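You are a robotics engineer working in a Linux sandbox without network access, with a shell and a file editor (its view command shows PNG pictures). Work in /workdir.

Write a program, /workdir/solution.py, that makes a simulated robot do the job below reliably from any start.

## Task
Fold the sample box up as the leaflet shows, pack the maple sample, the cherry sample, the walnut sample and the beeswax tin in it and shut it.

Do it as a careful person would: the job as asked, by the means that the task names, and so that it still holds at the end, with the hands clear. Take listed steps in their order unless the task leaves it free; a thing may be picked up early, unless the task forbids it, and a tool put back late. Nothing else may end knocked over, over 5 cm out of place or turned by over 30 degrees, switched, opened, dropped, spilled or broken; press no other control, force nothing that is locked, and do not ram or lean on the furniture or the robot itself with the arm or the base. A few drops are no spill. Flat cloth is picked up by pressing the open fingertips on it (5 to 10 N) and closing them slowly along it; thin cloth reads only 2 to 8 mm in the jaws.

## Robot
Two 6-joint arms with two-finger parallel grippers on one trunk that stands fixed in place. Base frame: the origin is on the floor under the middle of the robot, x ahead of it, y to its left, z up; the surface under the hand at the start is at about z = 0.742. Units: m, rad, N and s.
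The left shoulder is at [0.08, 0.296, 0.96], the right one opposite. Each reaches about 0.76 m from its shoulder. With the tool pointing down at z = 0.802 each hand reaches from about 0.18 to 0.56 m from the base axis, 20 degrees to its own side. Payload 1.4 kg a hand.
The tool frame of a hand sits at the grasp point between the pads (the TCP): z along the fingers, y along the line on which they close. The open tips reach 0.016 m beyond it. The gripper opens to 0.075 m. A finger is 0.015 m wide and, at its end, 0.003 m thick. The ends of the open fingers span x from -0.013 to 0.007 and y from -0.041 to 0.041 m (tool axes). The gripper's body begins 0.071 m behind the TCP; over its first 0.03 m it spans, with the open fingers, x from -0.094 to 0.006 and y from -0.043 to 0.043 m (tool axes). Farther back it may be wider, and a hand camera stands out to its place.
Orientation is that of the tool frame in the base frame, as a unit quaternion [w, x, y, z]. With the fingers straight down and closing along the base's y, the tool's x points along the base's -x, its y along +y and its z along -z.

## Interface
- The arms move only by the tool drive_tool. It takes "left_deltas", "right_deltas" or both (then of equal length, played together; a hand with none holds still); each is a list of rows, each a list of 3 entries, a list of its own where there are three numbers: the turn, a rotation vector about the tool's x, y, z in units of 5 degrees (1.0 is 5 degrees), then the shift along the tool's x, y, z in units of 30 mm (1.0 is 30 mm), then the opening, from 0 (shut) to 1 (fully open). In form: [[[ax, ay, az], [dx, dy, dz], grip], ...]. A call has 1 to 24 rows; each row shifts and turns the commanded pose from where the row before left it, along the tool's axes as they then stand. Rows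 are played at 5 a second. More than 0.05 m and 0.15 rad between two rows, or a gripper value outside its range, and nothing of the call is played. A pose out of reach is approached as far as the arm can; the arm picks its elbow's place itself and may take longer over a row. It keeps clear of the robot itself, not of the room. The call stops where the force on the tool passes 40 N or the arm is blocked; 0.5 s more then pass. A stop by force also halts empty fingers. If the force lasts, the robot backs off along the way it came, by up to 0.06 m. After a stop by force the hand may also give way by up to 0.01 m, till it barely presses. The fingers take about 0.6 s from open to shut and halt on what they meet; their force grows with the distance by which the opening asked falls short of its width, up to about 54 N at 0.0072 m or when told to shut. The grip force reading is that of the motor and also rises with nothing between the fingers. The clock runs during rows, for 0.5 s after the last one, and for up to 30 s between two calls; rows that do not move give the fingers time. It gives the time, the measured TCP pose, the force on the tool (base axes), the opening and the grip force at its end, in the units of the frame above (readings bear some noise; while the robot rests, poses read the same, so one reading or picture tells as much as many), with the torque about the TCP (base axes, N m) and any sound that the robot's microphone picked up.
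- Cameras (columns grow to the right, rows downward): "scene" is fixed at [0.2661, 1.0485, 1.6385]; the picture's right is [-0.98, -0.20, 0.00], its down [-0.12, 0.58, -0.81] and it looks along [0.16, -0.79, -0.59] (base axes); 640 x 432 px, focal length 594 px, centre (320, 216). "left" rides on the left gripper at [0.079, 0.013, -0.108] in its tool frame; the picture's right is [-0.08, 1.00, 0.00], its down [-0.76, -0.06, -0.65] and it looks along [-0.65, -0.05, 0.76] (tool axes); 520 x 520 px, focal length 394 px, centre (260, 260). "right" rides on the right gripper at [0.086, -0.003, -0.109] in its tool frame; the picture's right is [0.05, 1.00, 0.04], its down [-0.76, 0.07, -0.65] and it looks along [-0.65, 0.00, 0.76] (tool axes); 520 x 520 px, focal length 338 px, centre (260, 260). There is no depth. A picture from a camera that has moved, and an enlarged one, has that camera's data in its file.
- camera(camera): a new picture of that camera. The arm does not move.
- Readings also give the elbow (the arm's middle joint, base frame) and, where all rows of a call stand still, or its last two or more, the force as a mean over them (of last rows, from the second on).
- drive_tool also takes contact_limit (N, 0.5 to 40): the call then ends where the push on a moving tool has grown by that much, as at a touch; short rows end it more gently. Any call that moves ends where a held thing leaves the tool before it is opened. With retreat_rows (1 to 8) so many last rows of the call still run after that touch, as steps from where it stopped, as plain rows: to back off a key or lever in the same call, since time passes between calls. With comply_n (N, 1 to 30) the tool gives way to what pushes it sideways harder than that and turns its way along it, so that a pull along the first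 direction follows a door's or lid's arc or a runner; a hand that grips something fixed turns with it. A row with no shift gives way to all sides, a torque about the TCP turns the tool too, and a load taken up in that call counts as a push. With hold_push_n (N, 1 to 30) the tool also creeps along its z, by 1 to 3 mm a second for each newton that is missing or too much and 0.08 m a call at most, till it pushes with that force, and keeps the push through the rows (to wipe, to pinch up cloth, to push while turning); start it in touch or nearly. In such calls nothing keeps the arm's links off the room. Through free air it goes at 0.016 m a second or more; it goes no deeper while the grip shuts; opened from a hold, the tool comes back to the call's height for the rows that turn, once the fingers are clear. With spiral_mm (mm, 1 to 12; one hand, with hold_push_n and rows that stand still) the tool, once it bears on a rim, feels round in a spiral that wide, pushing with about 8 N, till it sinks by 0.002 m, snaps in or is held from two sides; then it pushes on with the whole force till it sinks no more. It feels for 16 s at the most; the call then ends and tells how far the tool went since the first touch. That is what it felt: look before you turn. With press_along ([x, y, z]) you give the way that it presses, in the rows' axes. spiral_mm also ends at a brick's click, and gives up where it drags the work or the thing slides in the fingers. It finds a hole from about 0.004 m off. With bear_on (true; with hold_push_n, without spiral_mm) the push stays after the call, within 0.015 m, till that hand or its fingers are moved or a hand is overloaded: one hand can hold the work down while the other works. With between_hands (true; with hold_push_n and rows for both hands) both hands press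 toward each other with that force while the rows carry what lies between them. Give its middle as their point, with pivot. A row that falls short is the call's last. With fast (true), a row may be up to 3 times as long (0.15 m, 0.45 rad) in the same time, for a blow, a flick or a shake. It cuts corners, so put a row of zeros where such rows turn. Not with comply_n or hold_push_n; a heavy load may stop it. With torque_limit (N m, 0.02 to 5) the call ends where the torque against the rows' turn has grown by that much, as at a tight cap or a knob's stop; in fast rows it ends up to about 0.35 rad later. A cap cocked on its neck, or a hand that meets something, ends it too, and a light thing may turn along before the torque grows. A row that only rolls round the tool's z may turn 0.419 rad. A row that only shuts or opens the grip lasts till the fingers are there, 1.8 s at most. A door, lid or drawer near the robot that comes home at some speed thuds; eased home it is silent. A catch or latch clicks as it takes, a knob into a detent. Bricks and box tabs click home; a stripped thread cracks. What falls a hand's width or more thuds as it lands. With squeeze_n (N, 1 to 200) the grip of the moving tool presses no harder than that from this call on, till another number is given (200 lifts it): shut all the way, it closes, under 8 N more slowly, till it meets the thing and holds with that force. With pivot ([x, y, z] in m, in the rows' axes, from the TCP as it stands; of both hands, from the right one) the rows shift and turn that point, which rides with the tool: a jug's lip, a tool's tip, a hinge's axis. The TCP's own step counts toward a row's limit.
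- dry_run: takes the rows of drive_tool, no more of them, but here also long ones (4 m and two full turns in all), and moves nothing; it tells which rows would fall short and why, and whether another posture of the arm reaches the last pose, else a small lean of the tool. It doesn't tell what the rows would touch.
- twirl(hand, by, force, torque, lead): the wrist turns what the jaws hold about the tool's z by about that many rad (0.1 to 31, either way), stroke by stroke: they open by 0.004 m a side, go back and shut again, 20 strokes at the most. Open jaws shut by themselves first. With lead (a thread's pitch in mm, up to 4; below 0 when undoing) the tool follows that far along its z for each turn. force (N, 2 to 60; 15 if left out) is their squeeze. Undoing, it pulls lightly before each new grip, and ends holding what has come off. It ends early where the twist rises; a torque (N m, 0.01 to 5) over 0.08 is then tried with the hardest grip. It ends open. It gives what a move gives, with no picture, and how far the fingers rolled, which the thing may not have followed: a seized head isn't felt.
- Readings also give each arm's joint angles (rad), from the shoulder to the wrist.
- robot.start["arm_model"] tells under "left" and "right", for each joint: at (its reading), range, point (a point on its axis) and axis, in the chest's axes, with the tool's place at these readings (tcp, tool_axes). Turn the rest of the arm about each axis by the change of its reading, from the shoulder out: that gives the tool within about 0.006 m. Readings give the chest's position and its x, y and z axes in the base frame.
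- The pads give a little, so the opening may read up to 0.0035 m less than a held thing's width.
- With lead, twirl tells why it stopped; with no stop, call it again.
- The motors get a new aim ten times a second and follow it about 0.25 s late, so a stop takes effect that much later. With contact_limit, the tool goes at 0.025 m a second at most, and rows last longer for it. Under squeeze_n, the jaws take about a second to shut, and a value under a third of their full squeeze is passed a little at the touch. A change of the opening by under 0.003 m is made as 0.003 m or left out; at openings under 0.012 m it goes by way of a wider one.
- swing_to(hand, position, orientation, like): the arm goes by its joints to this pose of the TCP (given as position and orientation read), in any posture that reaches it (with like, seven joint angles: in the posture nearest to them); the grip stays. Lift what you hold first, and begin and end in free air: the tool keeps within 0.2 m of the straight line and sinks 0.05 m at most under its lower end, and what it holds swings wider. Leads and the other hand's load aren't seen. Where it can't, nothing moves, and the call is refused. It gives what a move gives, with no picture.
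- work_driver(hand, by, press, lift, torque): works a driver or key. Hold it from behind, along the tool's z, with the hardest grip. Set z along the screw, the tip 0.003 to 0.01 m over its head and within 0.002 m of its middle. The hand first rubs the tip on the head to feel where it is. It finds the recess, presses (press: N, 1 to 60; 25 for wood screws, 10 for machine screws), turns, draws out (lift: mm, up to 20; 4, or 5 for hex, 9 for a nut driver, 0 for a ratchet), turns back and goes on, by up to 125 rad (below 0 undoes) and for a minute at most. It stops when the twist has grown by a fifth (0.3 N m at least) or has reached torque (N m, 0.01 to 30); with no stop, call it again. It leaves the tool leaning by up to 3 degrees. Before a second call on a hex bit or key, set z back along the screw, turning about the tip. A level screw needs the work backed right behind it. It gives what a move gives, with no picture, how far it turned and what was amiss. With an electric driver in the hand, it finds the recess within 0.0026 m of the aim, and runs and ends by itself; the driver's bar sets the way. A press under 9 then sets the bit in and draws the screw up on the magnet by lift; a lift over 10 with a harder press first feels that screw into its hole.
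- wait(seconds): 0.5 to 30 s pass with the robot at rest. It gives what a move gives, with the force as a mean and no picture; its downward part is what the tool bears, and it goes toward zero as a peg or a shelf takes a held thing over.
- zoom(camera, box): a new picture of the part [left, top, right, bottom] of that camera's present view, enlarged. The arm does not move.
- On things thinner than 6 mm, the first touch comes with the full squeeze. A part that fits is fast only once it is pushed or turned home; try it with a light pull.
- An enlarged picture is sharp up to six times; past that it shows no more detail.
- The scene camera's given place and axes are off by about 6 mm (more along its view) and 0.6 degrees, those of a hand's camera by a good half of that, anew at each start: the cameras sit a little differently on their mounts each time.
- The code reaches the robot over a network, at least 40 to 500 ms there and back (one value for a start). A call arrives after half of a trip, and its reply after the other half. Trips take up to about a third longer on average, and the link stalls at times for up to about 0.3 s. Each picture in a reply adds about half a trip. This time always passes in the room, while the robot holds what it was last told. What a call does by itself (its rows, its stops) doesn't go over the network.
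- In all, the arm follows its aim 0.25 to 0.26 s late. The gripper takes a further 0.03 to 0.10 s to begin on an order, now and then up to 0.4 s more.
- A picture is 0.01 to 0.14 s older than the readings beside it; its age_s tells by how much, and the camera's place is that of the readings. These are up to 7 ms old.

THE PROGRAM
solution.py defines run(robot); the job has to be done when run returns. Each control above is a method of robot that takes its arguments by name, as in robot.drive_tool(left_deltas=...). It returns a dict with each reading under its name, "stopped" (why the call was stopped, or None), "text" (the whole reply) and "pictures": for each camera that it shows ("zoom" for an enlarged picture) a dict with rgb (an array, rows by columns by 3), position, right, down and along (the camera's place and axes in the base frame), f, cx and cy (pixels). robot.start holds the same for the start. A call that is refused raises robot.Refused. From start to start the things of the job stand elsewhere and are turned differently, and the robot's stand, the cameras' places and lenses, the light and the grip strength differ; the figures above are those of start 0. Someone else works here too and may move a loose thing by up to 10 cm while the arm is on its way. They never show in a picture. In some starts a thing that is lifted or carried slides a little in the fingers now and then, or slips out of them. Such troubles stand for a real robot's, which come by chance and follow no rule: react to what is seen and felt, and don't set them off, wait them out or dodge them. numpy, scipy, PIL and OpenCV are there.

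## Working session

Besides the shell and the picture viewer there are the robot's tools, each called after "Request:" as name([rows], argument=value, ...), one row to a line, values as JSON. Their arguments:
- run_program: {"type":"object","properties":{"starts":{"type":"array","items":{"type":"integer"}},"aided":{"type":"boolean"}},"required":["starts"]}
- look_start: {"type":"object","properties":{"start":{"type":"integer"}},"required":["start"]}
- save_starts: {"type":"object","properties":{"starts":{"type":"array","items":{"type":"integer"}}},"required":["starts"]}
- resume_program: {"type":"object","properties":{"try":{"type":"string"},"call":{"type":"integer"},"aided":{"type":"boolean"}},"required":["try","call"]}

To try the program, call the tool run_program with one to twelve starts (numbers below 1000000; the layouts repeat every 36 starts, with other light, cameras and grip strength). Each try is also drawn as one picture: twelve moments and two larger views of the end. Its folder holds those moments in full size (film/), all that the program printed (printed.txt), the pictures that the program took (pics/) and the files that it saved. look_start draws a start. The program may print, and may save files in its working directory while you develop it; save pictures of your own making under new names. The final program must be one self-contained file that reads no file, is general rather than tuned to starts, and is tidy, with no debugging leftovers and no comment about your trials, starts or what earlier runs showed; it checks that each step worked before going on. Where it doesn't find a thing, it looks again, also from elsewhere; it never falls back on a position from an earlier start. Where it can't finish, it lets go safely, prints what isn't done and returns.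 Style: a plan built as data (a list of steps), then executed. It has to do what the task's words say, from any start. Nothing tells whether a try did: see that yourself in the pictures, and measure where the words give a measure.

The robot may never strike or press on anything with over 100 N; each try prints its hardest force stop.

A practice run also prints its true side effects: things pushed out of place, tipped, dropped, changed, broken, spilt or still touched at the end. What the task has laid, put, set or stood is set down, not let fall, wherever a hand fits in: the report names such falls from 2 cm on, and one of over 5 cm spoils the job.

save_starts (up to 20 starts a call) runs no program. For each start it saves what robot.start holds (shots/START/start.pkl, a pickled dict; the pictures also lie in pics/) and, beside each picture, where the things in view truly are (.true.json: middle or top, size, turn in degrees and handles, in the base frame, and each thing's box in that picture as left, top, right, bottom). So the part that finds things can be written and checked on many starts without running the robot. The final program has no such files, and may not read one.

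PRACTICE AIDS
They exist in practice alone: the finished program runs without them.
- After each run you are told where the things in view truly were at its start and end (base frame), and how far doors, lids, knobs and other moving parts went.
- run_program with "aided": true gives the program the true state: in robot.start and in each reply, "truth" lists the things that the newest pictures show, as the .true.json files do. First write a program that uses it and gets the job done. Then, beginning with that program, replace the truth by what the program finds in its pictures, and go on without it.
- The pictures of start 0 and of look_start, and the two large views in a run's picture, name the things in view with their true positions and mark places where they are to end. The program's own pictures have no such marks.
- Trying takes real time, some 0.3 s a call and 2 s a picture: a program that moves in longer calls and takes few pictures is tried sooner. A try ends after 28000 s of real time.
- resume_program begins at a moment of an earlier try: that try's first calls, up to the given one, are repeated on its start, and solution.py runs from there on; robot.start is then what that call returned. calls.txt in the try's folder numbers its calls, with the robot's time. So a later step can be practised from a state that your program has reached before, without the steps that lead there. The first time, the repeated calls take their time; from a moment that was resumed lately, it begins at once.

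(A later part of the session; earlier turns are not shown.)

```bash
cd /workdir && cat src/pack.py src/shut.py src/plan.py
```

```text
    # ------------------------------------------------------------ handling the things to pack

    def workplace(self, station):
        """The pose of the box at a station."""
        (frontward, least, from_rim), near = STATIONS[station], self.carton.near
        ahead = next(x for x in np.arange(least, 1, CELL)
                     if self.tabletop.from_rim[tuple(cells(np.array([(x, -0.1), (x, 0.1)])).T)].min() > from_rim or x > 0.55)
        return pose(turn(EZ, 90 + 90 * near), (ahead, near * frontward, self.carton.place[2, 3]))

    def hand_for(self, name):
        return HANDS[int(self.items[name].place[1, 3] < 0)]

    def update_items(self, views):
        """Moves the known things to where these pictures show them; tells which were seen."""
        def unlike(pair):
            known, seen = self.items[pair[0]], pair[1]
            return min(known.distance(seen), 0.05) / 0.25 + np.linalg.norm(np.log(known.colour / seen.colour))

        matched = {}
        for name, item in sorted(itertools.product(self.items, self.items_in(views)), key=unlike):
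            if (name not in matched and name not in self.packed and item not in matched.values()
                    and item.is_round == self.items[name].is_round and unlike((name, item)) < 0.7):
                print('    seen', name, (item.place[:2, 3] - self.items[name].place[:2, 3]) * 1000, '%.2f' % unlike((name, item)), item.size[0] * 1000 // 1) #D
                matched[name], self.items[name].place = item, item.place
        return list(matched)

    def find_item(self, name):
        """Looks for a thing from above its last place, then all over the table."""
        hand, point = self.hand_for(name), self.items[name].place[:3, 3]
        self.viewpoint(hand, point, self.rig.arms[hand].chain.points[0] - point)
        if name in self.update_items([self.rig.look(hand)]):
            return
        self.park(other_hand(hand))
        for hands, jitter in (([hand], 0), ([other_hand(hand)], 0), (HANDS, 0.25)):
            if name in self.update_items(self.overview(hands, jitter)):
                return
        raise Failure(f"the {name} isn't found")

    def plan_carry(self, hand, name, places):
        """Picks one of the places (cost, pose) and a grasp, as the tool's pose in the thing's frame, that suits it."""
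        item, options = self.items[name], []
        neighbours = [other.block() for other in self.items.values() if other is not item]
        for heading, lean in itertools.product(range(0, 360, 30 if item.is_round else 180), range(-50, 31, 10)):
            R = turn(EZ, heading) @ tool_axes(-EZ, EX) @ turn(EY, lean)
            grasp = tip_at(R, (0.005 + 0.005 * abs(R[2, 0])) * EZ)
            taking = [item.place @ grasp @ STAND_OFF, item.place @ grasp, raised(item.place @ grasp, 0.04)]
            tips = np.column_stack([apply(taking[1], [TIP + side * (item.size[1] / 2 + 0.01) * EY for side in (1, -1)]), [0.003] * 2])
            crowding = max(0, 0.004 - min(block.clearance(tips) for block in neighbours)) * 1e4
            if self.postures(hand, taking):
                for cost, place in places:
                    place = place @ pose(turn(EZ, -heading))
                    options.append(Option(cost + abs(lean) / 2 + crowding, taking + [raised(place @ grasp, 0.07), place @ grasp], (grasp, place)))
        option = self.choose(hand, options, item.size[1], but=[*self.items, *ROLLED, "near back ear", "far back ear"])
        return option.postures, *option.detail

    def take(self, name, places):
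        """Picks a thing up and carries it to above one of the places. Gives the hand, the grasp and that place."""
        item, rig = self.items[name], self.rig
        for _ in range(5):
            hand, expected = self.hand_for(name), item.place
            self.park(other_hand(hand))
            try:
                postures, grasp, place = self.plan_carry(hand, name, places)
            except Failure:
                self.draw_closer(hand, name)
                continue
            self.set_gap(hand, 0.075)
            self.travel(hand, postures[0])
            if name not in self.update_items([rig.look(hand)]):
                self.find_item(name)
            item.place = min((item.place @ pose(turn(EZ, angle)) for angle in range(0, 360, 1 if item.is_round else 180)),
                             key=lambda turned: abs(difference(expected, turned)[5]))
            if np.linalg.norm(difference(expected, item.place) * (1, 1, 0, 0, 0, 0.1)) > 0.025:
                continue
            self.travel(hand, postures[0])
            T, wide = item.place @ grasp, min(0.075, item.size[1] + 0.022)
            rig.move({hand: [Goal(raised(T, 0.03), opening=wide), Goal(T)]}, speed=0.08)
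            self.settle(hand, Goal(T), 0.002)
            rig.move({hand: Goal(rig.aim(hand), opening=0)}, rest=5, squeeze_n=22)
            grasp = pose(None, EY * -apply(inverse(item.place) @ rig.tool(hand), TIP)) @ inverse(item.place) @ rig.tool(hand)
            rig.move({hand: Goal(raised(T, 0.04))}, speed=0.08)
            print('    took', name, 'gap %.1f' % (rig.gap(hand) * 1000), apply(grasp, TIP) * 1000) #D
            if self.grips(hand, name):
                item.size = item.size * (1 if item.is_round else rig.gap(hand) / item.size[1])
                rig.arms[hand].held = item.balls(inverse(grasp))
                self.carried = name
                self.travel(hand, postures[3])
                return hand, grasp, place
        raise Failure(f"the {name} can't be picked up")

    def grips(self, hand, name):
        return abs(self.rig.gap(hand) - self.items[name].size[1]) < 0.008

    def put(self, name, hand, grasp, place, spare):
        """Lowers the held thing onto a place, opens the jaws by so much and rises."""
        rig, T = self.rig, place @ grasp
        rig.move({hand: Goal(raised(T, 0.06))}, speed=0.08)
        self.settle(hand, Goal(raised(T, 0.06)))
        lowered = raised(rig.aim(hand), -0.0615)
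        if not self.grips(hand, name):
            raise Failure(f"the {name} has slipped out of the fingers")
        rig.move({hand: [Goal(raised(lowered, 0.02)), Goal(lowered, rows=3)]}, speed=0.05)
        s1(self, hand, tag='put') #D
        rig.move({hand: [Goal(lowered, opening=rig.gap(hand) + spare), Goal(lowered, rows=5), Goal(raised(lowered, 0.07))]},
                 speed=0.06, squeeze_n=200)
        self.items[name].place, self.carried, rig.arms[hand].held = place, None, np.zeros((0, 4))

    def draw_closer(self, hand, name):
        """Drags a thing that is too far off for a grasp toward the shoulder, with the fingertips on its top."""
        item, rig = self.items[name], self.rig
        home = (rig.arms[hand].chain.points[0] - item.place[:3, 3]) * (1, 1, 0)
        spot = apply(item.place, item.size * (0.25 * (item.place[:3, 0] @ unit(home)), 0, 1))
        options = []
        for aside, length in itertools.product(range(-45, 46, 15), (0.06, 0.1, 0.14)):
            pull = turn(EZ, aside) @ unit(home)
            track = np.vstack([item.balls(pose(None, pull * length * share) @ item.place) for share in (0.33, 0.67, 1)])
            room = min(thing.clearance(track - (0, 0, 0.008, 0)) for thing in self.low_things([name])[1:] + [self.tabletop])
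            options.append((abs(np.linalg.norm(home - pull * length) - 0.45) + 10 * max(0, 0.012 - room), aside, pull * length))
        pull = min(options)[2]
        options = [Option(cost, [tip_at(R, point) for point in (spot + 0.03 * EZ, spot, spot + pull, spot + pull + 0.05 * EZ)])
                   for cost, R in self.leanings(hand, spot, 60)]
        option = self.choose(hand, options, but=[name])
        self.approach(hand, option, 0)
        _, first, last, above = option.poses
        force = 3 * unit(pull) - 7 * EZ
        rig.move({hand: [Goal(first), Goal(first, -7 * EZ, TIP), Goal(first, force, TIP), Goal(last, force, TIP), Goal(last), Goal(above)]}, speed=0.05)
        print('    dragged', name, pull * 1000) #D
        item.place = pose(None, pull) @ item.place
        self.find_item(name)

    def clear_bench(self):
        """Sets the things to pack down within easy reach and out of the way of the folding."""
        places = [*map(self.workplace, STATIONS)]
        needed = [Block(place, (-0.06, -0.24, -1), (0.06, 0.38, 1)) for place in places[1:]]
        places += [blend(self.carton.place, places[0], share) for share in (0.15, 0.4, 0.7)]
        needed += [Block(place, (-u, front, -1), (u, back, 1)) for place in places
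                   for u, front, back in ((0.16, -0.16, 0.28), (0.11, -0.21, 0.345))]

        def reach(name, point):
            return np.linalg.norm((point - self.rig.arms[self.hand_for(name)].chain.points[0])[:2])

        def in_the_way(name, place, margin):
            return min(block.clearance(self.items[name].balls(place)) for block in needed) < margin

        def free_spots(name, heading, margin):
            item, others, spots = self.items[name], self.low_things([name])[1:], []
            for point in GROUND[42::3, ::2].reshape(-1, 3) + self.table * EZ:
                place = pose(turn(EZ, heading), point)
                if (0.22 < reach(name, point) < 0.54 and self.tabletop.room(item.corners(place)) > 0.008 + margin
                        and not in_the_way(name, place, margin)
                        and min(thing.clearance(item.balls(place)) for thing in others) > 0.016 + margin):
                    spots.append((100 * (abs(point[1]) + abs(point[0] - 0.33)), place))
            return [(cost, place @ pose(turn(EZ, angle))) for cost, place in sorted(spots, key=lambda spot: spot[0])[:100:10]
                    for angle in range(0, 360, 90 if item.is_round else 180)]

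        tended = set()
        for _ in range(8):
            names = [name for name, item in self.items.items() if in_the_way(name, item.place, -0.02 * (name in tended))
                     or reach(name, item.place[:3, 3]) > 0.48 and name not in tended]
            if not names:
                return
            name = min(names, key=lambda name: reach(name, self.items[name].place[:3, 3]))
            spots = free_spots(name, 0, 0.012) or sum((free_spots(name, heading, 0) for heading in (0, 45, 90, 135)), [])
            if spots:
                self.put(name, *self.take(name, spots), 0.018)
                print('  staged', name, self.items[name].place[:2, 3] * 1000) #D
            tended.add(name)
        raise Failure("the things to pack stay in the way")

    def berth(self, name):
        """Where a thing goes in the box: the samples in a row from the front, the tin beside them, all clear of the wings."""
        (length, width, _), across = 1000 * self.items[SAMPLES[0]].size, 1000 * self.items[TIN].size[0]
        end = 88 - (176 - length - across) / 3
        lidwards = dict(zip(SAMPLES, (-54 + width / 2, -45 + 1.5 * width, 72 - width / 2)))
        spot = (across / 2 - end, 0) if name == TIN else (end - length / 2, lidwards[name])
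        return pose(self.carton.place[:3, :3], self.carton.at(*spot, 1.5))

    def pack(self, name):
        """Sets a thing down in the open box."""
        carton = self.carton
        if name in self.packed:
            return
        self.free_hands()
        before = carton.place
        hand, grasp, place = self.take(name, [(0, self.berth(name) @ pose(turn(EZ, angle))) for angle in (0, 180)])
        self.recheck(hand)
        self.put(name, hand, grasp, carton.place @ inverse(before) @ place, 0.0036)
        self.packed[name] = inverse(carton.place) @ self.items[name].place
        peek(self, hand, 'packed'); items_truth(self) #D

    def close_ranks(self):
        """Pushes the first two samples together toward the front wall, leaving a slot for the flap."""
        rig, carton, width = self.rig, self.carton, 1000 * self.items[SAMPLES[0]].size[1]
        hand, nearer = min(HANDS, key=lambda hand: abs(rig.tool(hand)[1, 3])), carton.measure(self.berth(SAMPLES[0])[:3, 3])[0]
        first, last = 2 * width - 34, 2 * width - 62 + 1.2 * (43 - width)
        option = self.choose(hand, [Option(cost, [tip_at(R, carton.at(nearer, *spot)) for spot in ((first, 70), (first, 9), (last, 9))])
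                                    for cost, R in Crease(carton, "back wall").straddles()])
        self.approach(hand, option, 0)
        moved = self.recheck(hand)
        above, behind, ahead = (moved @ T for T in option.poses)
        rig.move({hand: [Goal(raised(behind, 0.02)), Goal(behind)]}, speed=0.06)
        pushing = Goal(ahead, carton.way(0, -0.4, 0), TIP)
        rig.move({hand: pushing}, speed=0.03, rest=1)
        self.settle(hand, pushing)
        s1(self, hand, tag='pushed') #D
        reached = carton.measure(apply(rig.tool(hand), TIP))[1]
        rig.move({hand: [Goal(behind), Goal(above)]}, speed=0.06)
        peek(self, hand, 'packed'); items_truth(self) #D
        if reached > last + 4:
            raise Failure("the samples don't close up")

    # ------------------------------------------------------------ shutting the box

    def lidding(self, R, wall, lid, share=1.0):
        """The goal for the rear finger that holds back wall and lid at these angles, its tip a little past the lid's edge."""
        carton, front, angle = self.carton, self.carton.way(0, -1, 0), wall + lid
        T = carton.frames({"back wall": wall, "lid": lid})["lid"]
        tip = apply(T, (0, 0.2855, -CARD / 2)) + np.interp(angle, (40, 90), (0.025, 0.032)) * (R[:, 2] if angle < 60 else -T[:3, 1])
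        rise = np.interp(angle, (30, 60, 100, 130, 180), (45, 30, -10, -50, -80))
        point = TIP - np.sign(R[:, 1] @ front) * 0.03 * EY
        return Goal(tip_at(R, tip, point), share * 1.2 * (cosd(rise) * front + sind(rise) * EZ), point)

    def swing_lid(self, handles):
        """Raises back wall and lid with a finger under the lid's edge, and brings the lid over till the wings hook in."""
        hand, rig, carton = self.hand("lid"), self.rig, self.carton
        if self.ajar() < 42:
            return

        def way(R, stages):
            return [self.lidding(R, *stage) for stage in stages if sum(stage) > 186 - self.ajar()]

        def beside(R):
            return pose(None, carton.way(0, 0.012, 0)) @ self.lidding(R, carton.angles["back wall"], carton.angles["lid"]).pose

        rising, falling, options = ((22, 3), (35, 10), (45, 20), (56, 30), (70, 36)), ((80, 39), (88, 42), (90, 52), (90, 65), (90, 80)), []
        for side, aside in itertools.product((1, -1), (0, 15, -15, 30, -30)):
            R = turn(np.cross(carton.way(0, -1, 0), EZ), 30) @ tool_axes(-EZ, carton.way(side, 0, 0)) @ turn(EY, aside)
            if self.postures(hand, [goal.pose for goal in way(R, falling)]):
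                options.append(Option(abs(aside) / 2, [withdrawn(beside(R), 0.07), *(goal.pose for goal in way(R, rising))], R))
        self.free_hands()
        option = self.hold_by(other_hand(hand), handles, self.feasible(hand, options, 0.06, but=carton.carried_by("back wall")))
        R = option.detail
        self.approach(hand, option, 0.06, joining=True)
        self.recheck(hand)
        self.unsure = {"back wall": (10, 92), "lid": (-5, 90)}
        rig.move({hand: [Goal(withdrawn(beside(R), 0.06)), Goal(beside(R)), *way(R, rising)]}, speed=0.06, rest=1)
        s1(self, hand); peek(self, tag='lid') #D
        self.let_go(other_hand(hand), 0.04)
        rig.move({other_hand(hand): Goal(pose(None, carton.way(0, -0.13, 0)) @ rig.aim(other_hand(hand)))})
        for g in way(R, falling)[:-1]: rig.move({hand: g}, speed=0.05); s1(self, hand); peek(self, tag='lid') #D
        rig.move({hand: way(R, falling)[-1:]}, speed=0.05, rest=2)
        s1(self, hand); peek(self, tag='lid') #D
        eased = [self.lidding(R, 86, lid, share) for lid, share in ((75, 0.5), (62, 0), (50, 0))]
        rig.move({hand: eased + [Goal(raised(eased[-1].pose, 0.03))]}, speed=0.05, rest=1)
        carton.angles.update({"back wall": 85, "lid": 65, "near back ear": 89, "far back ear": 89})
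        self.watch(*HANDS, reach=0.03)
        if self.ajar() >= 42:
            raise Failure("the lid springs open again")

    def ajar(self):
        """By how many degrees the lid stands open."""
        return 180 - self.carton.angles["back wall"] - self.carton.angles["lid"]

    def tucking(self, R, lean, lidward, up, push=0.0, press=0.0, rear=False):
        """The goal for the front fingertip, or the rear one, of a hand that leans out over the front wall."""
        inward = self.carton.way(0, 1, 0)
        R = turn(np.cross(inward, EZ), lean) @ R
        point = TIP + np.sign(R[:, 1] @ inward) * (0.0175 if rear else -0.0175) * EY
        return Goal(tip_at(R, self.carton.at(0, lidward, up), point), push * inward - press * EZ, point)

    def shut(self, backings):
        """Bends the flap in, lowers it behind the front wall and presses the lid home; the flap's spring keeps it there."""
        hand, rig, carton, options = self.hand("front"), self.rig, self.carton, []
        if self.ajar() < 4:
            return

        def on_flap(R):
            return self.tucking(R, 45, *carton.measure(apply(carton.frames()["flap"], (0, 0.3125, -CARD / 2)))[1:]).pose

        def reached():
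            return carton.measure(apply(rig.tool(hand), TIP - np.sign(R[:, 1] @ carton.way(0, 1, 0)) * 0.0175 * EY))[1:]

        for side, aside in itertools.product((1, -1), (0, 15, -15, 30, -30)):
            R = tool_axes(-EZ, carton.way(side, 0, 0)) @ turn(EY, aside)
            options.append(Option(abs(aside) / 2, [withdrawn(on_flap(R), 0.05), self.tucking(R, 45, -65, 57).pose,
                                                   self.tucking(R, 0, -78, 52).pose, self.tucking(R, 0, -78, 110).pose], R))
        self.free_hands()
        option = self.hold(other_hand(hand), backings, self.feasible(hand, options, 0.035, but=list(carton.panels)), 15)
        R = option.detail
        self.approach(hand, option, 0.035, joining=True)
        self.unsure = {"back wall": (70, 92), "lid": (45, 90), "flap": (30, 110)}
        self.recheck(hand)
        def tell(tag): print('    ', tag, reached(), dirn(self, rig.push(hand, TIP))); peek(self, tag='shut') #D
        first, push = on_flap(R), 4.0
        rig.move({hand: [Goal(withdrawn(first, 0.03)), Goal(first)]}, speed=0.05)
        tell('on') #D
        for _ in range(2):
            for _ in range(6):
                rig.move({hand: self.tucking(R, 45, -65, 80, push, 1.5)}, speed=0.025, rest=1)
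                tell('push %.1f' % push) #D
                if reached()[0] > -66:
                    break
                push += np.clip(0.25 * (-64 - reached()[0]), 0.5, 1.5)
            self.unsure = {"back wall": (70, 92), "lid": (45, 90), "flap": (30, 120)}
            self.recheck(hand)
        self.unsure = {"back wall": (70, 92), "lid": (45, 95)}
        rig.move({hand: self.tucking(R, 45, -65, 57, push + 0.5, 2)}, speed=0.025, rest=1)
        tell('low') #D
        rig.move({hand: self.tucking(R, 25, -40, 72, 1, 2, rear=True)}, speed=0.025)
        tell('over') #D
        home = self.tucking(R, -3, -42, 51, 0, 14, rear=True)
        rig.move({hand: [self.tucking(R, 0, -42, 53, 0, 4, rear=True), home]}, speed=0.04, rest=2)
        tell('home') #D
        rig.move({hand: [Goal(home.pose), Goal(raised(home.pose, 0.02), rows=4), Goal(raised(home.pose, 0.06))]}, speed=0.06)
        self.let_go(other_hand(hand), 0.1)
        carton.angles.update({"back wall": 89, "lid": 90, "flap": 90})
        self.watch(*HANDS)
        peek(self, tag='shut') #D
        if self.ajar() >= 4:
            raise Failure("the lid doesn't stay shut")


# ---------------------------------------------------------------- the plan

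def spots(nearers, lidwards, best, per_cm=2.5):
    """Places on the box (cost, mm nearer, mm lidward), dearer with their distance from the best one."""
    return [(per_cm * np.hypot(u - best[0], v - best[1]) / 10, u, v) for u in nearers for v in lidwards]


def walls(names, alongs, best):
    """Places at which to clasp these walls, in mm along them."""
    across = {"near side": 96.5, "far side": -96.5, "front wall": -78, "flap": 285.5}
    return {name: [(abs(along - best) / 10, *((across[name], along) if name in SIDES else (along, across[name])))
                   for along in alongs] for name in names}


SIDES = ("near side", "far side")
LAGS = (0, 0.3, 0.6, 0.9)
ON_BASE = spots((-35, 0, 35), (15, 40, 60), (0, 0))
ON_LID = spots((-35, 0, 35), (155, 175, 200), (0, 210))
ALONG_MIDDLE = spots((0,), (50, 110, 160, 210), (0, 50), 0.4)
ALONG_SIDE = spots((0,), (-68, -45, -20), (0, 0), 1.5)
ALONG_WING = spots((0,), (235, 252), (0, 225), 1.5)
ALONG_FLAP = spots((-40, 0, 40), (300,), (0, 300), 1.5)

# Each step: what it does, the method that does it, and that method's arguments.
PLAN = [
    ("find the blank and the things to pack", Job.look_around),
    ("set the things to pack aside", Job.clear_bench),
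    ("bring the blank within reach", Job.slide, "first"),
    ("measure the arms against the blank", Job.recalibrate),
    ("start the near side", Job.prise, "near side", spots((0,), (45, 64), (0, 50), 1), spots((0,), (-68, -50), (0, -50), 1)),
    ("fold up the near side", Job.fold, "front", "near side", ALONG_SIDE, ON_BASE, 157, 78),
    ("draw the blank nearer", Job.slide, "front"),
    ("start the far side", Job.lever, "front", "far side", spots((-120, -128), (30, 50, 68), (-110, 30), 3),
     walls(["near side"], (-62, -40, -20), 0), 46, LAGS),
    ("fold up the far side", Job.fold, "front", "far side", ALONG_SIDE, ON_BASE, 166, 84),
    ("set the near side upright", Job.fold, "front", "near side", ALONG_SIDE, ON_BASE, 160, 84),
    ("turn in the far front ear", Job.tuck, "front", "far front ear", ALONG_MIDDLE),
    ("turn in the near front ear", Job.tuck, "front", "near front ear", ALONG_MIDDLE),
    ("start the front wall", Job.lever, "lid", "wall top", spots((-40, 0, 40), (-127,), (0, -127), 1), walls(SIDES, (0, 20, 40, 62), 20), 50, LAGS),
    ("roll the front wall over the ears and lock it", Job.roll_front, ON_BASE),
    ("bring the lid within reach", Job.slide, "back"),
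    ("turn in the far back ear", Job.tuck, "lid", "far back ear", walls(["near side", "front wall"], (-45, -20), 0)),
    ("turn in the near back ear", Job.tuck, "lid", "near back ear", walls(["far side", "front wall"], (-45, -20), 0)),
    ("start the flap", Job.lever, "front", "flap", spots((-40, 0, 40), (304, 312), (0, 300), 1), walls(SIDES, (-30, 0, 30, 55), 30), 42, LAGS),
    ("start the near wing", Job.lever, "front", "near wing", spots((114, 122), (200, 225, 250), (105, 215), 2),
     walls(["far side", "front wall"], (-30, 0, 30), 0), 46),
    ("start the far wing", Job.lever, "front", "far wing", spots((-114, -122), (200, 225, 250), (-105, 215), 2),
     walls(["near side", "front wall"], (0, 30, 60), 20), 43),
    ("fold in the near wing", Job.fold, "lid", "near wing", ALONG_WING, ON_LID, 177, 88, 96),
    ("fold in the far wing", Job.fold, "lid", "far wing", ALONG_WING, ON_LID, 177, 88, 96),
    ("fold in the flap", Job.fold, "lid", "flap", ALONG_FLAP, ON_LID, 135, 62),
    ("start the back wall", Job.hoist, "back wall", ON_BASE, walls(["flap"], (-30, 0, 30), 0), 46),
    ("pack the maple sample", Job.pack, "maple sample"),
    ("pack the cherry sample", Job.pack, "cherry sample"),
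    ("push the two samples together", Job.close_ranks),
    ("pack the walnut sample", Job.pack, "walnut sample"),
    ("pack the beeswax tin", Job.pack, "beeswax tin"),
    ("raise the back wall and bring the lid over", Job.swing_lid, walls(["front wall"], (-30, 0, 30), 0)),
    ("tuck the flap in and press the lid shut", Job.shut, spots((0,), (90, 95), (0, 90), 10)),
]
```

```bash
cd /workdir && cat src/survey.py src/dev.py src/head.py mk o2
```

```text
    # ------------------------------------------------------------ learning the arms' errors and the table

    def overview(self, hands, jitter=0.0):
        """Pictures of the whole table from high above."""
        views = []
        for hand in hands:
            self.set_gap(hand, 0.075)
            for q in OVERVIEW:
                self.travel(hand, q + jitter * vec(-1, 0, 0, 0, -0.5, 2))
                views.append(self.rig.look(hand))
            self.park(hand)
        return views + [self.rig.look_scene(GROUND[30:190:10, 25:380:10].reshape(-1, 3) + self.table * EZ)]

    def find_blank(self, views):
        """The rough pose of the flat blank; learns the cameras' tints from it."""
        blank, _ = match_blank(views, self.table, (0.45, 0), 0.3, range(0, 360, 4))
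        around = GROUND[cv2.dilate(cells_within(apply(blank, outline_samples()[0])), disc(0.12)) > 0] + self.table * EZ
        for camera in self.rig.tints:
            own = [view for view in views if view.camera == camera]
            for view in own:
                view.balance(USUAL_TINT)
            warmth = np.concatenate([sample(view.warmth, view.pixels(around))[view.shows(view.pixels(around))] for view in own])
            if len(warmth) > 2000 and np.ptp(np.percentile(warmth, (15, 80))) > 0.15:
                self.rig.tints[camera] = np.percentile(warmth, (15, 80))
            for view in own:
                view.balance(self.rig.tints[camera])
        ways_round = [blank, blank @ about(vec(0, 0.06, 0), turn(EZ, 180))]
        return max(ways_round, key=lambda guess: sum(match_near(view, guess)[1] for view in views))

    def survey_postures(self, hand, blank, count):
        """Postures, as unlike each other and the earlier ones as may be, from which a hand sees much of the blank."""
        arm, random = self.rig.arms[hand], np.random.default_rng(1)
        points, other = apply(blank, outline_samples()[0]), Balls(self.rig.balls(other_hand(hand)))
        view = View(self.rig.robot.start["pictures"][hand], hand)
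        view.hide_solids(gripper_solids(0), 6, arm.mount)
        found = []
        for _ in range(12000):
            q = random.uniform((-0.5, -0.2, 0.35, -0.2, 0.7, -1.9), (1.4, 1.45, 2.4, 1.5, 2.4, 1.9))
            T = arm.chain.forward(q)
            if not 0.08 < T[2, 3] - self.table < 0.18 or np.linalg.norm(T[:2, 3] - points.mean(axis=0)[:2]) > 0.28:
                continue
            seen = points[view.shows(view.pixels(points, T @ arm.mount))]
            if len(seen) > 170 and np.linalg.svd(seen - seen.mean(axis=0), compute_uv=False)[1] > 0.07 * len(seen) ** 0.5:
                balls = arm_balls(arm, q, 0)
                if (min(thing.clearance(balls) for thing in TRUNK) > 0.01
                        and min(thing.clearance(balls) for thing in self.low_things()[:1] + [self.tabletop, other]) > 0.06):
                    found.append(q)
        earlier = [arm.aim] + [view.joints for view, *_ in self.survey.sightings if view.camera == hand]
        rest, order = [], [arm.aim]
        for _ in range(min(count, len(found))):
            rest.append(found[np.argmax(cdist(found, earlier + rest, w=vec(3, 3, 2, 2, 3, 0.5)).min(axis=1))])
        while rest:
            order.append(rest.pop(np.argmin(cdist(rest, order[-1:]))))
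        print('candidates', len(found)) #D
        return order[1:]

    def sight(self, views):
        """Adds pictures of the flat blank to the survey."""
        for view in views:
            blank = self.survey.blanks[-1]
            found = fit_blank(view, match_near(view, blank)[0])
            if found:
                d = difference(blank, view.place @ found[0]); print(view.camera[0], (d[:3]*1000).round(), np.degrees(d[3:]), end='; ') #D
                self.survey.add(view, found)
            else: print('no', view.camera[0], end='; ') #D
        self.survey.solve()
        self.table = self.survey.blanks[-1][2, 3] - CARD / 2

    def tour(self, hand, count):
        self.set_gap(hand, 0)
        for q in self.survey_postures(hand, self.survey.blanks[-1], count):
            self.travel(hand, q, [floor(self.table + 0.035)])
            self.sight([self.rig.look(hand)])
        self.park(hand)

    def sight_fingertips(self, hand):
        """Adds to the survey where a hand's camera sees the fingertips, against the blank."""
        arm = self.rig.arms[hand]
        for lidward, height in ((0.05, 0.085), (0.15, 0.085), (0, 0.11), (0.1, 0.11)):
            point = apply(self.survey.blanks[-1], (0, lidward, 0))
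            sight = unit(TIP - arm.mount[:3, 3])
            options = [Option(cost, [tip_at(R, point + R @ sight * height / (R @ sight)[2])])
                       for cost, R in self.leanings(hand, point) if (R @ sight)[2] < -0.4]
            self.travel(hand, self.choose(hand, options, 0.075, avoid=[self.tabletop]).postures[0], [floor(self.table + 0.035)])
            self.set_gap(hand, 0.075)
            opened = self.rig.look(hand)
            self.set_gap(hand, 0)
            shut = self.rig.look(hand)
            tips = find_fingertips(opened, shut, arm.mount)
            if tips is not None:
                self.survey.fingertips[hand] = (opened.without_picture(), opened.gap - shut.gap, tips)
                self.sight([shut])
                return
        raise Failure(f"the {hand} camera doesn't see the fingertips")

    def map_table(self, views):
        for view in views:
            view.place = self.survey.place_of(view)
        self.tabletop = Tabletop(views, self.table, self.survey.blanks[-1])

    def look_around(self):
        """Finds the blank, learns from it where the arms and cameras truly are, and finds the things to pack."""
        views = []
        for hand in sorted(HANDS, key=lambda hand: -abs(self.rig.tool(hand)[1, 3])):
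            self.park(hand)
        for jitter in (0, 0.15, 0.3):
            views += self.overview(HANDS, jitter)
            self.survey = Survey(self.rig, self.find_blank(views))
            self.sight(views)
            if len(self.survey.sightings) > 2:
                break
        else:
            raise Failure("the blank isn't found")
        self.map_table(views)
        for hand in HANDS:
            self.sight_fingertips(hand)
            self.tour(hand, 5)
        self.carton = Carton(self.survey.blanks[-1])
        self.map_table(views)
        for jitter in (0.2, 0.35, None):
            if self.name_items(views):
                return
            if jitter:
                views += self.overview(HANDS, jitter)
        raise Failure("not all things to pack are found")

    def items_in(self, views):
        """The things that these pictures show on the table, the best seen first."""
        found = []
        for view in views:
            view.hide_solids(self.carton.solids(), 2)
            found += spot_items(view, self.table)
        distinct = []
        for item in sorted(found, key=lambda item: -item.quality):
            if self.tabletop.room(item.place[None, :3, 3]) > 0 and all(item.distance(other) > 0.035 for other in distinct):
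                distinct.append(item)
        return distinct

    def name_items(self, views):
        """Tells the things to pack apart, if all of them are seen."""
        found = self.items_in(views)
        samples, tins = ([item for item in found if item.is_round == kind] for kind in (False, True))
        if len(samples) < 3 or not tins:
            return False
        maple = max(samples[:3], key=lambda item: item.colour[1])
        walnut, cherry = sorted((item for item in samples[:3] if item is not maple), key=lambda item: item.colour[0])
        self.items = dict(zip((*SAMPLES, TIN), (maple, cherry, walnut, tins[0])))
        return True

    def recalibrate(self):
        self.survey.blanks.append(self.carton.place)
        for hand in HANDS:
            self.park(hand)
        self.sight([self.rig.look_scene(self.carton.corners())])
        for hand in HANDS:
            self.tour(hand, 7)
        self.carton.place = self.survey.blanks[-1]


import copy, pickle, time, os, traceback
np.set_printoptions(precision=1,suppress=True,linewidth=200)
class Spy:
    """Logs every call."""
    def __init__(s,robot):
        s.robot=robot; s.start=robot.start; s.Refused=robot.Refused; s.log=[]; s.n=0; s.tag=''; s.last=robot.start; s.truth={}; s.job=None
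    def __getattr__(s,name):
        f=getattr(s.robot,name)
        def call(**kw):
            s.n+=1
            r=f(**kw)
            if 'clock' in r:
                if r.get('truth'): s.truth={t['name'].replace('sample box ',''):t for t in r['truth']}
                s.last=r; s.log.append(dict(kind='move',box=angles(s),n=s.n,tag=s.tag,grip={h:a.grip for h,a in s.job.rig.arms.items()} if s.job else None,load={h:a.load for h,a in s.job.rig.arms.items()} if s.job else None,sent={h:a.sent.copy() for h,a in s.job.rig.arms.items()} if s.job else None,aim={h:a.aim.copy() for h,a in s.job.rig.arms.items()} if s.job else None,r={k:v for k,v in r.items() if k not in('pictures','truth')}))
                extra=[l for l in r['text'].split('\n') if not l.startswith(('left_','right_','clock','chest','left joints','right joints','stops so far'))]
                if extra: print('   [%d]'%s.n,' | '.join(extra)[:300])
            for k,p in (r.get('pictures') or {}).items():
                if r.get('truth'): s.truth={t['name'].replace('sample box ',''):t for t in r['truth']}
                s.log.append(dict(kind='pic',n=s.n,cam=kw.get('camera',k),tag=s.tag,pic=p,truth=s.truth,r={k:v for k,v in s.last.items() if k not in('pictures','truth')}))
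            return r
        return call
def angles(spy):
    T=spy.truth; b=T.get('sample box')
    return ' '.join('%s=%g'%(''.join(w[0] for w in n.split()) if n!='lid' else 'lid',t['now']) for n,t in sorted(T.items()) if 'now' in t and abs(t['now'])>1.5)+(' box %s %s tilt %s'%(b['centre'],b['yaw'],b['tilt']) if b else '')
def checkpoint(job,name):
    spy=job.rig.robot; job.rig.robot=None
    pickle.dump((job,spy.n,spy.start),open('ck_%s.pkl'%name,'wb')); job.rig.robot=spy
    print('CHECKPOINT',name,'call',spy.n,'clock',spy.last['clock'])
def restore(spy,path,later=None):
    import glob
    job,n,start=pickle.load(open(glob.glob('/workdir/runs/'+path.replace('/','*/ck_')+'.pkl')[0],'rb'))
    job.rig.robot=spy; job.rig.reply=spy.start if 'clock' in spy.start else job.rig.reply; spy.last=job.rig.reply; spy.start=start; spy.n=n; spy.job=job
    for k,v in Job(type('R',(),dict(start=start))).__dict__.items(): job.__dict__.setdefault(k,v)
    for a in job.rig.arms.values(): a.__dict__.setdefault('adrift',False)
    if job.carton: job.carton.panels=Carton(job.carton.place).panels
    if job.carton and job.carton.locked: job.carton.angles.update({'wall top':81,'inner wall':98.5})
    if later:
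        r,n=later.split(':'); spy.n=int(n); e=[e for e in pickle.load(open(glob.glob('/workdir/runs/'+r+'*/log.pkl')[0],'rb'))['log'] if e['kind']=='move' and e['n']<=int(n)][-1]
        job.rig.reply=spy.last=e['r']
        for h,a in job.rig.arms.items(): a.sent=e['sent'][h]; a.aim=e['aim'][h]; a.grip=e.get('grip',{}).get(h,min(1,e['r'][h+'_finger_gap']/.075)); a.load=e.get('load',{}).get(h,np.zeros(6))
    return job
def run(robot):
    spy=Spy(robot)
    try: main(spy)
    except Exception: traceback.print_exc(file=_sys.stdout)
    finally:
        pickle.dump(dict(start=spy.start,log=spy.log),open('log.pkl','wb'))
        print(' '*2400)


def tname(c,n):
    n=n.replace('near','right' if c.near>0 else 'left').replace('far','left' if c.near>0 else 'right')
    return n.replace('wing','lid wing').replace('flap','lid flap')
def short(n): return ''.join(w[0] for w in n.split()) if ' ' in n and 'wing' not in n else n.replace('ear ','').replace('ar ','')
def report(job,views,before,unsure,reach,tally):
    spy=job.rig.robot; c=job.carton; T={}
    for e in [e for e in spy.log if e['kind']=='pic'][-len(views):]: T.update(e['truth'])
    spy.log.append(dict(kind='watch',n=spy.n,before=before,after=copy.deepcopy(c),places=[v.place for v in views],hidden=[np.packbits(v.hidden) for v in views],unsure=unsure,reach=reach,truth=T))
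    out=[]
    for n,a in c.angles.items():
        t=T.get(tname(c,n),{}).get('now')
        if n in (unsure or {}) or (t is not None and abs(t-a)>3): out.append('%s=%.0f(%s)[%d/%d]'%(short(n),a,t,*tally[n]))
    d=difference(before[0].place,c.place); b=T.get('sample box')
    print('  [%d] watch'%spy.n,' '.join(out),'fit %d/%d'%tuple(sum(tally.values())),'moved',(d[:2]*1000).round(),'%.1f'%np.degrees(d[5]),*(('err',((c.place[:3,3]-b['centre'])*1000).round(),'tilt',b['tilt']) if b else ()))
def peek(job,cam='scene',tag=''):
    spy=job.rig.robot; spy.tag=tag
    if cam=='scene': c=job.carton.corners(); job.rig.look_scene(np.vstack([c,c+0.05*EZ]))
    else: spy.camera(camera=cam)
    spy.tag=''; print(f'  [{spy.n}] {tag}:',angles(spy))
def mm(job,p): return (apply(inverse(job.carton.place),p)*1000*(job.carton.near,1,1)).round(1)
def dirn(job,f): return (job.carton.place[:3,:3].T@f*(job.carton.near,1,1)).round(1)
def s1(job,h,tip=None,tag=''):
    rig=job.rig; tip=TIP if tip is None else tip
    print('   ',tag,h[0],'aim',mm(job,apply(rig.aim(h),tip)),'is',mm(job,apply(rig.tool(h),tip)),'F',dirn(job,rig.reply[h+'_force']),'push',dirn(job,rig.push(h,tip)),'g%.1f'%(rig.gap(h)*1000))
def true_angle(job,n): return job.rig.robot.truth.get(tname(job.carton,n),{}).get('now')
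def steps(job,first,last=None):
    for k,(words,action,*args) in list(enumerate(PLAN))[first:last]:
        t=time.time(); print('STEP',k,words); action(job,*args); checkpoint(job,'s%d'%k); print('   (%.0f s)'%(time.time()-t),angles(job.rig.robot))
def tell(job,what,o,more=''):
    T=o.poses[min(1,len(o.poses)-1)]; f=lambda v:'('+' '.join('%.0f'%x for x in v)+')'
    if job.carton: print('   %s cost %.0f room %.2f at %s lean %.0f z %s q %s q3>%.0f %s'%(what,o.cost,o.room,f(mm(job,apply(T,TIP))),np.degrees(np.arccos(min(1,-T[2,2]))),f(dirn(job,T[:3,2]*100)[:2]),f(np.degrees(o.postures[0])),np.degrees(min(q[2] for q in o.postures)),more),o.detail if isinstance(o.detail,(int,float)) else '')
def items_truth(job):
    T=job.rig.robot.truth; b=T['sample box']; B=pose(turn(EZ,b['yaw']),b['centre'])
    print('    items',[(n[:3],*(apply(inverse(B),T[n]['centre'])*1000*(job.carton.near,1,1)).round().astype(int).tolist(),round((T[n]['yaw']-b['yaw']+90)%180-90)) for n in job.items if n in T],'want',[job.carton.measure(job.berth(n)[:3,3])[:2].round().astype(int).tolist() for n in job.items])
import sys as _sys
class _M:
    def __init__(s,g): s.__dict__=g
__name__='sol'; _sys.modules['sol']=_M(globals())
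#!/bin/bash
cd /workdir/src; cat head.py $(cat ORDER) dev.py ../exp/$1.py > ../solution.py; date; [ -n "$2" ] && python3 ../tools/dry.py $3
true
#!/bin/bash
./out ${1:-100} 250 | grep -v "^    *~\|^    [a-z].*(.*)$" | sed -E 's/(fw|iw|lfe|rfe|ls|rs|wt)=(7[89]|8[0-9]|9[0-9])[.0-9]* //g' | cut -c1-${2:-170}
```

```bash
cd /workdir && cat src/arm.py && ./out 30 && cat runs/103_start39/calls.txt | tail -6 | cut -c1-1800; cat exp/c2.py
```

```text
# ---------------------------------------------------------------- arms

# Kinds of error between an arm's readings and its true place: slots and usual size.
OFFSET, GAIN, SAG, PLAY, FOOT, MOUNT, LENGTH = (slice(6 * k, 6 * k + 6) for k in range(7))
ERROR_SPREAD = np.concatenate([
    np.radians([1.0, 1.0, 1.0, 2.5, 2.5, 2.5]),
    [0.006] * 6,
    np.radians([0.01, 0.08, 0.08, 0.3, 0.3, 0.01]),
    np.radians([0.05, 0.01, 0.01, 0.08, 0.08, 0.08]),
    [0.005] * 3, np.radians([1.0, 1.2, 0.3]),
    [0.003] * 3, np.radians([0.4] * 3),
    [0.003] * 6])
ERROR_USUAL = np.zeros(len(ERROR_SPREAD))
ERROR_USUAL[SAG] = np.radians([0, 0.05, 0.05, 0.25, 0.25, 0])
ERROR_USUAL[PLAY] = np.radians([0.13, 0, 0, 0.12, 0.12, 0.05])
LINK_WEIGHTS = vec(0, 14, 10, 4.5, 4, 7)
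CARRIES = np.triu(np.ones((6, 6)))
STIFFNESS = vec(80, 80, 80, 10, 10, 10)
FLEX = np.radians([0.05, 0.05, 0.05, 0.25, 0.25, 0.25])
FRICTION = vec(0.4, 0.6, 0.6, 0.06, 0.06, 0.06)
DEAD_BAND = 0.004


class Arm:
    """One arm: where its tool truly is for given motor angles, and the reverse."""

    def __init__(self, start, hand):
        self.hand = hand
        self.side = 1 if hand == "left" else -1
        self.chain = Chain(start, hand)
        self.errors = ERROR_USUAL.copy()
        self.mount = inverse(read_pose(start, hand)) @ camera_pose(start["pictures"][hand])
        self.sent = read_pose(start, hand)
        self.aim = self.chain.solve(self.sent, read_joints(start, hand))[0]
        self.grip = min(1.0, start[hand + "_finger_gap"] / 0.0745)
        self.load, self.drift = np.zeros(6), np.zeros(6)
        self.held = np.zeros((0, 4))
        self.adrift = False

    def restart(self, q):
        """Takes these motor angles for the command, after the robot has set it by itself."""
        self.aim, self.sent, self.load, self.adrift = q, self.chain.forward(q), np.zeros(6), True

    def frames(self, q, errors=None, swing=0.0):
        """True pose of the tool, true joint points and axes."""
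        e = self.errors if errors is None else errors
        T, points, axes = self.chain.frames(q)
        middles = (points + np.vstack([points[1:], apply(T, (-0.04, 0, -0.05))])) / 2
        lever = CARRIES @ (middles * LINK_WEIGHTS[:, None]) - points * (CARRIES @ LINK_WEIGHTS)[:, None]
        load = lever[:, 0] * axes[:, 1] - lever[:, 1] * axes[:, 0]
        lean = np.tanh(load / 0.05)
        lean[0] = -swing
        bent = q + e[OFFSET] + e[GAIN] * (q - vec(0.5, 0.6, 1.4, 1, 1.5, 0)) + e[SAG] * load + e[PLAY] * lean
        T, points, axes = self.chain.frames(bent)
        T[:3, 3] += e[LENGTH] @ np.diff(np.vstack([points, T[:3, 3]]), axis=0)
        foot = about(points[0], rot(e[FOOT][3:]))
        foot[:3, 3] += e[FOOT][:3]
        return foot @ T, apply(foot, points), axes @ foot[:3, :3].T

    def tool(self, q):
        return self.frames(q)[0]

    def beyond(self, q, load):
        """The motor angles to ask for so that the soft joints stay at q while the tool exerts a load."""
        return q + self.chain.jacobian(q)[1].T @ load * (1 / STIFFNESS + FLEX)

    def short_of(self, q):
        """The motor angles that would give the same pose as these without the present load."""
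        return q - self.chain.jacobian(q)[1].T @ self.load * FLEX

    def camera_on_tool(self, errors=None):
        e = (self.errors if errors is None else errors)[MOUNT]
        return self.mount @ pose(rot(e[3:]), e[:3])

    def solve(self, goal, seed, margin=0.02):
        """Motor angles that bring the tool truly to the pose, and what is left over (m)."""
        q, miss = np.array(seed, float), 0.0
        for _ in range(4):
            before = q
            q, miss = self.chain.solve(goal @ inverse(self.tool(q)) @ self.chain.forward(q), q, margin)
            if np.abs(q - before).max() < 4e-3:
                break
        return q, miss
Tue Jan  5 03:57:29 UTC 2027
/workdir/runs/103_start39
STEP 23 start the back wall
   work cost 0 room 1.00 at (-0 292 16) lean 20 z (-0 -34) q (-12 29 106 45 69 -12) q3>77  
   hold cost 7 room 1.00 at (-0 15 2) lean 0 z (-0 0) q (37 51 74 55 89 85) q3>70 apart 49 total 7 
   [568] stopped in row 5 (right hand): the force on the tool passed its limit at 40 N (the readings are from after the stop); the commanded pose is now the measured one
Traceback (most recent call last):
  File "solution.py", line 2515, in run
    try: main(spy)
         ~~~~^^^^^
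  File "solution.py", line 2559, in main
    job=restore(spy,'102/s22'); steps(job,23)
                                ~~~~~^^^^^^^^
  File "solution.py", line 2549, in steps
    t=time.time(); print('STEP',k,words); action(job,*args); checkpoint(job,'s%d'%k); print('   (%.0f s)'%(time.time()-t),angles(job.rig.robot))
                                          ~~~~~~^^^^^^^^^^^
  File "solution.py", line 1873, in hoist
    option = self.hold(other_hand(hand), holds, self.feasible(hand, options, 0.03, but=list(handles)), 15)
  File "solution.py", line 1362, in hold
    self.rig.move({hand: [Goal(raised(T, -0.001)), Goal(T, -force * EZ, lowest(T))]}, speed=0.06)
    ~~~~~~~~~~~~~^^^^^^^^^^^^^^^^^^^^^^^^^^^^^^^^^^^^^^^^^^^^^^^^^^^^^^^^^^^^^^^^^^^^^^^^^^^^^^^^
  File "solution.py", line 605, in move
    self.play({hand: path[1:] + [path[-1]] * rest for hand, path in paths.items()}, **options)
    ~~~~~~~~~^^^^^^^^^^^^^^^^^^^^^^^^^^^^^^^^^^^^^^^^^^^^^^^^^^^^^^^^^^^^^^^^^^^^^^^^^^^^^^^^^
  File "solution.py", line 549, in play
    raise Halt("an arm was stopped on its way")
sol.Halt: an arm was stopped on its way
564 1504.0 s camera
565 1504.6 s zoom
566 1508.1 s drive_tool
567 1512.1 s drive_tool
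568 1513.9 s drive_tool
569 1515.7 s wait


def main(spy):
  job=restore(spy,'102/s22'); steps(job,23)
```

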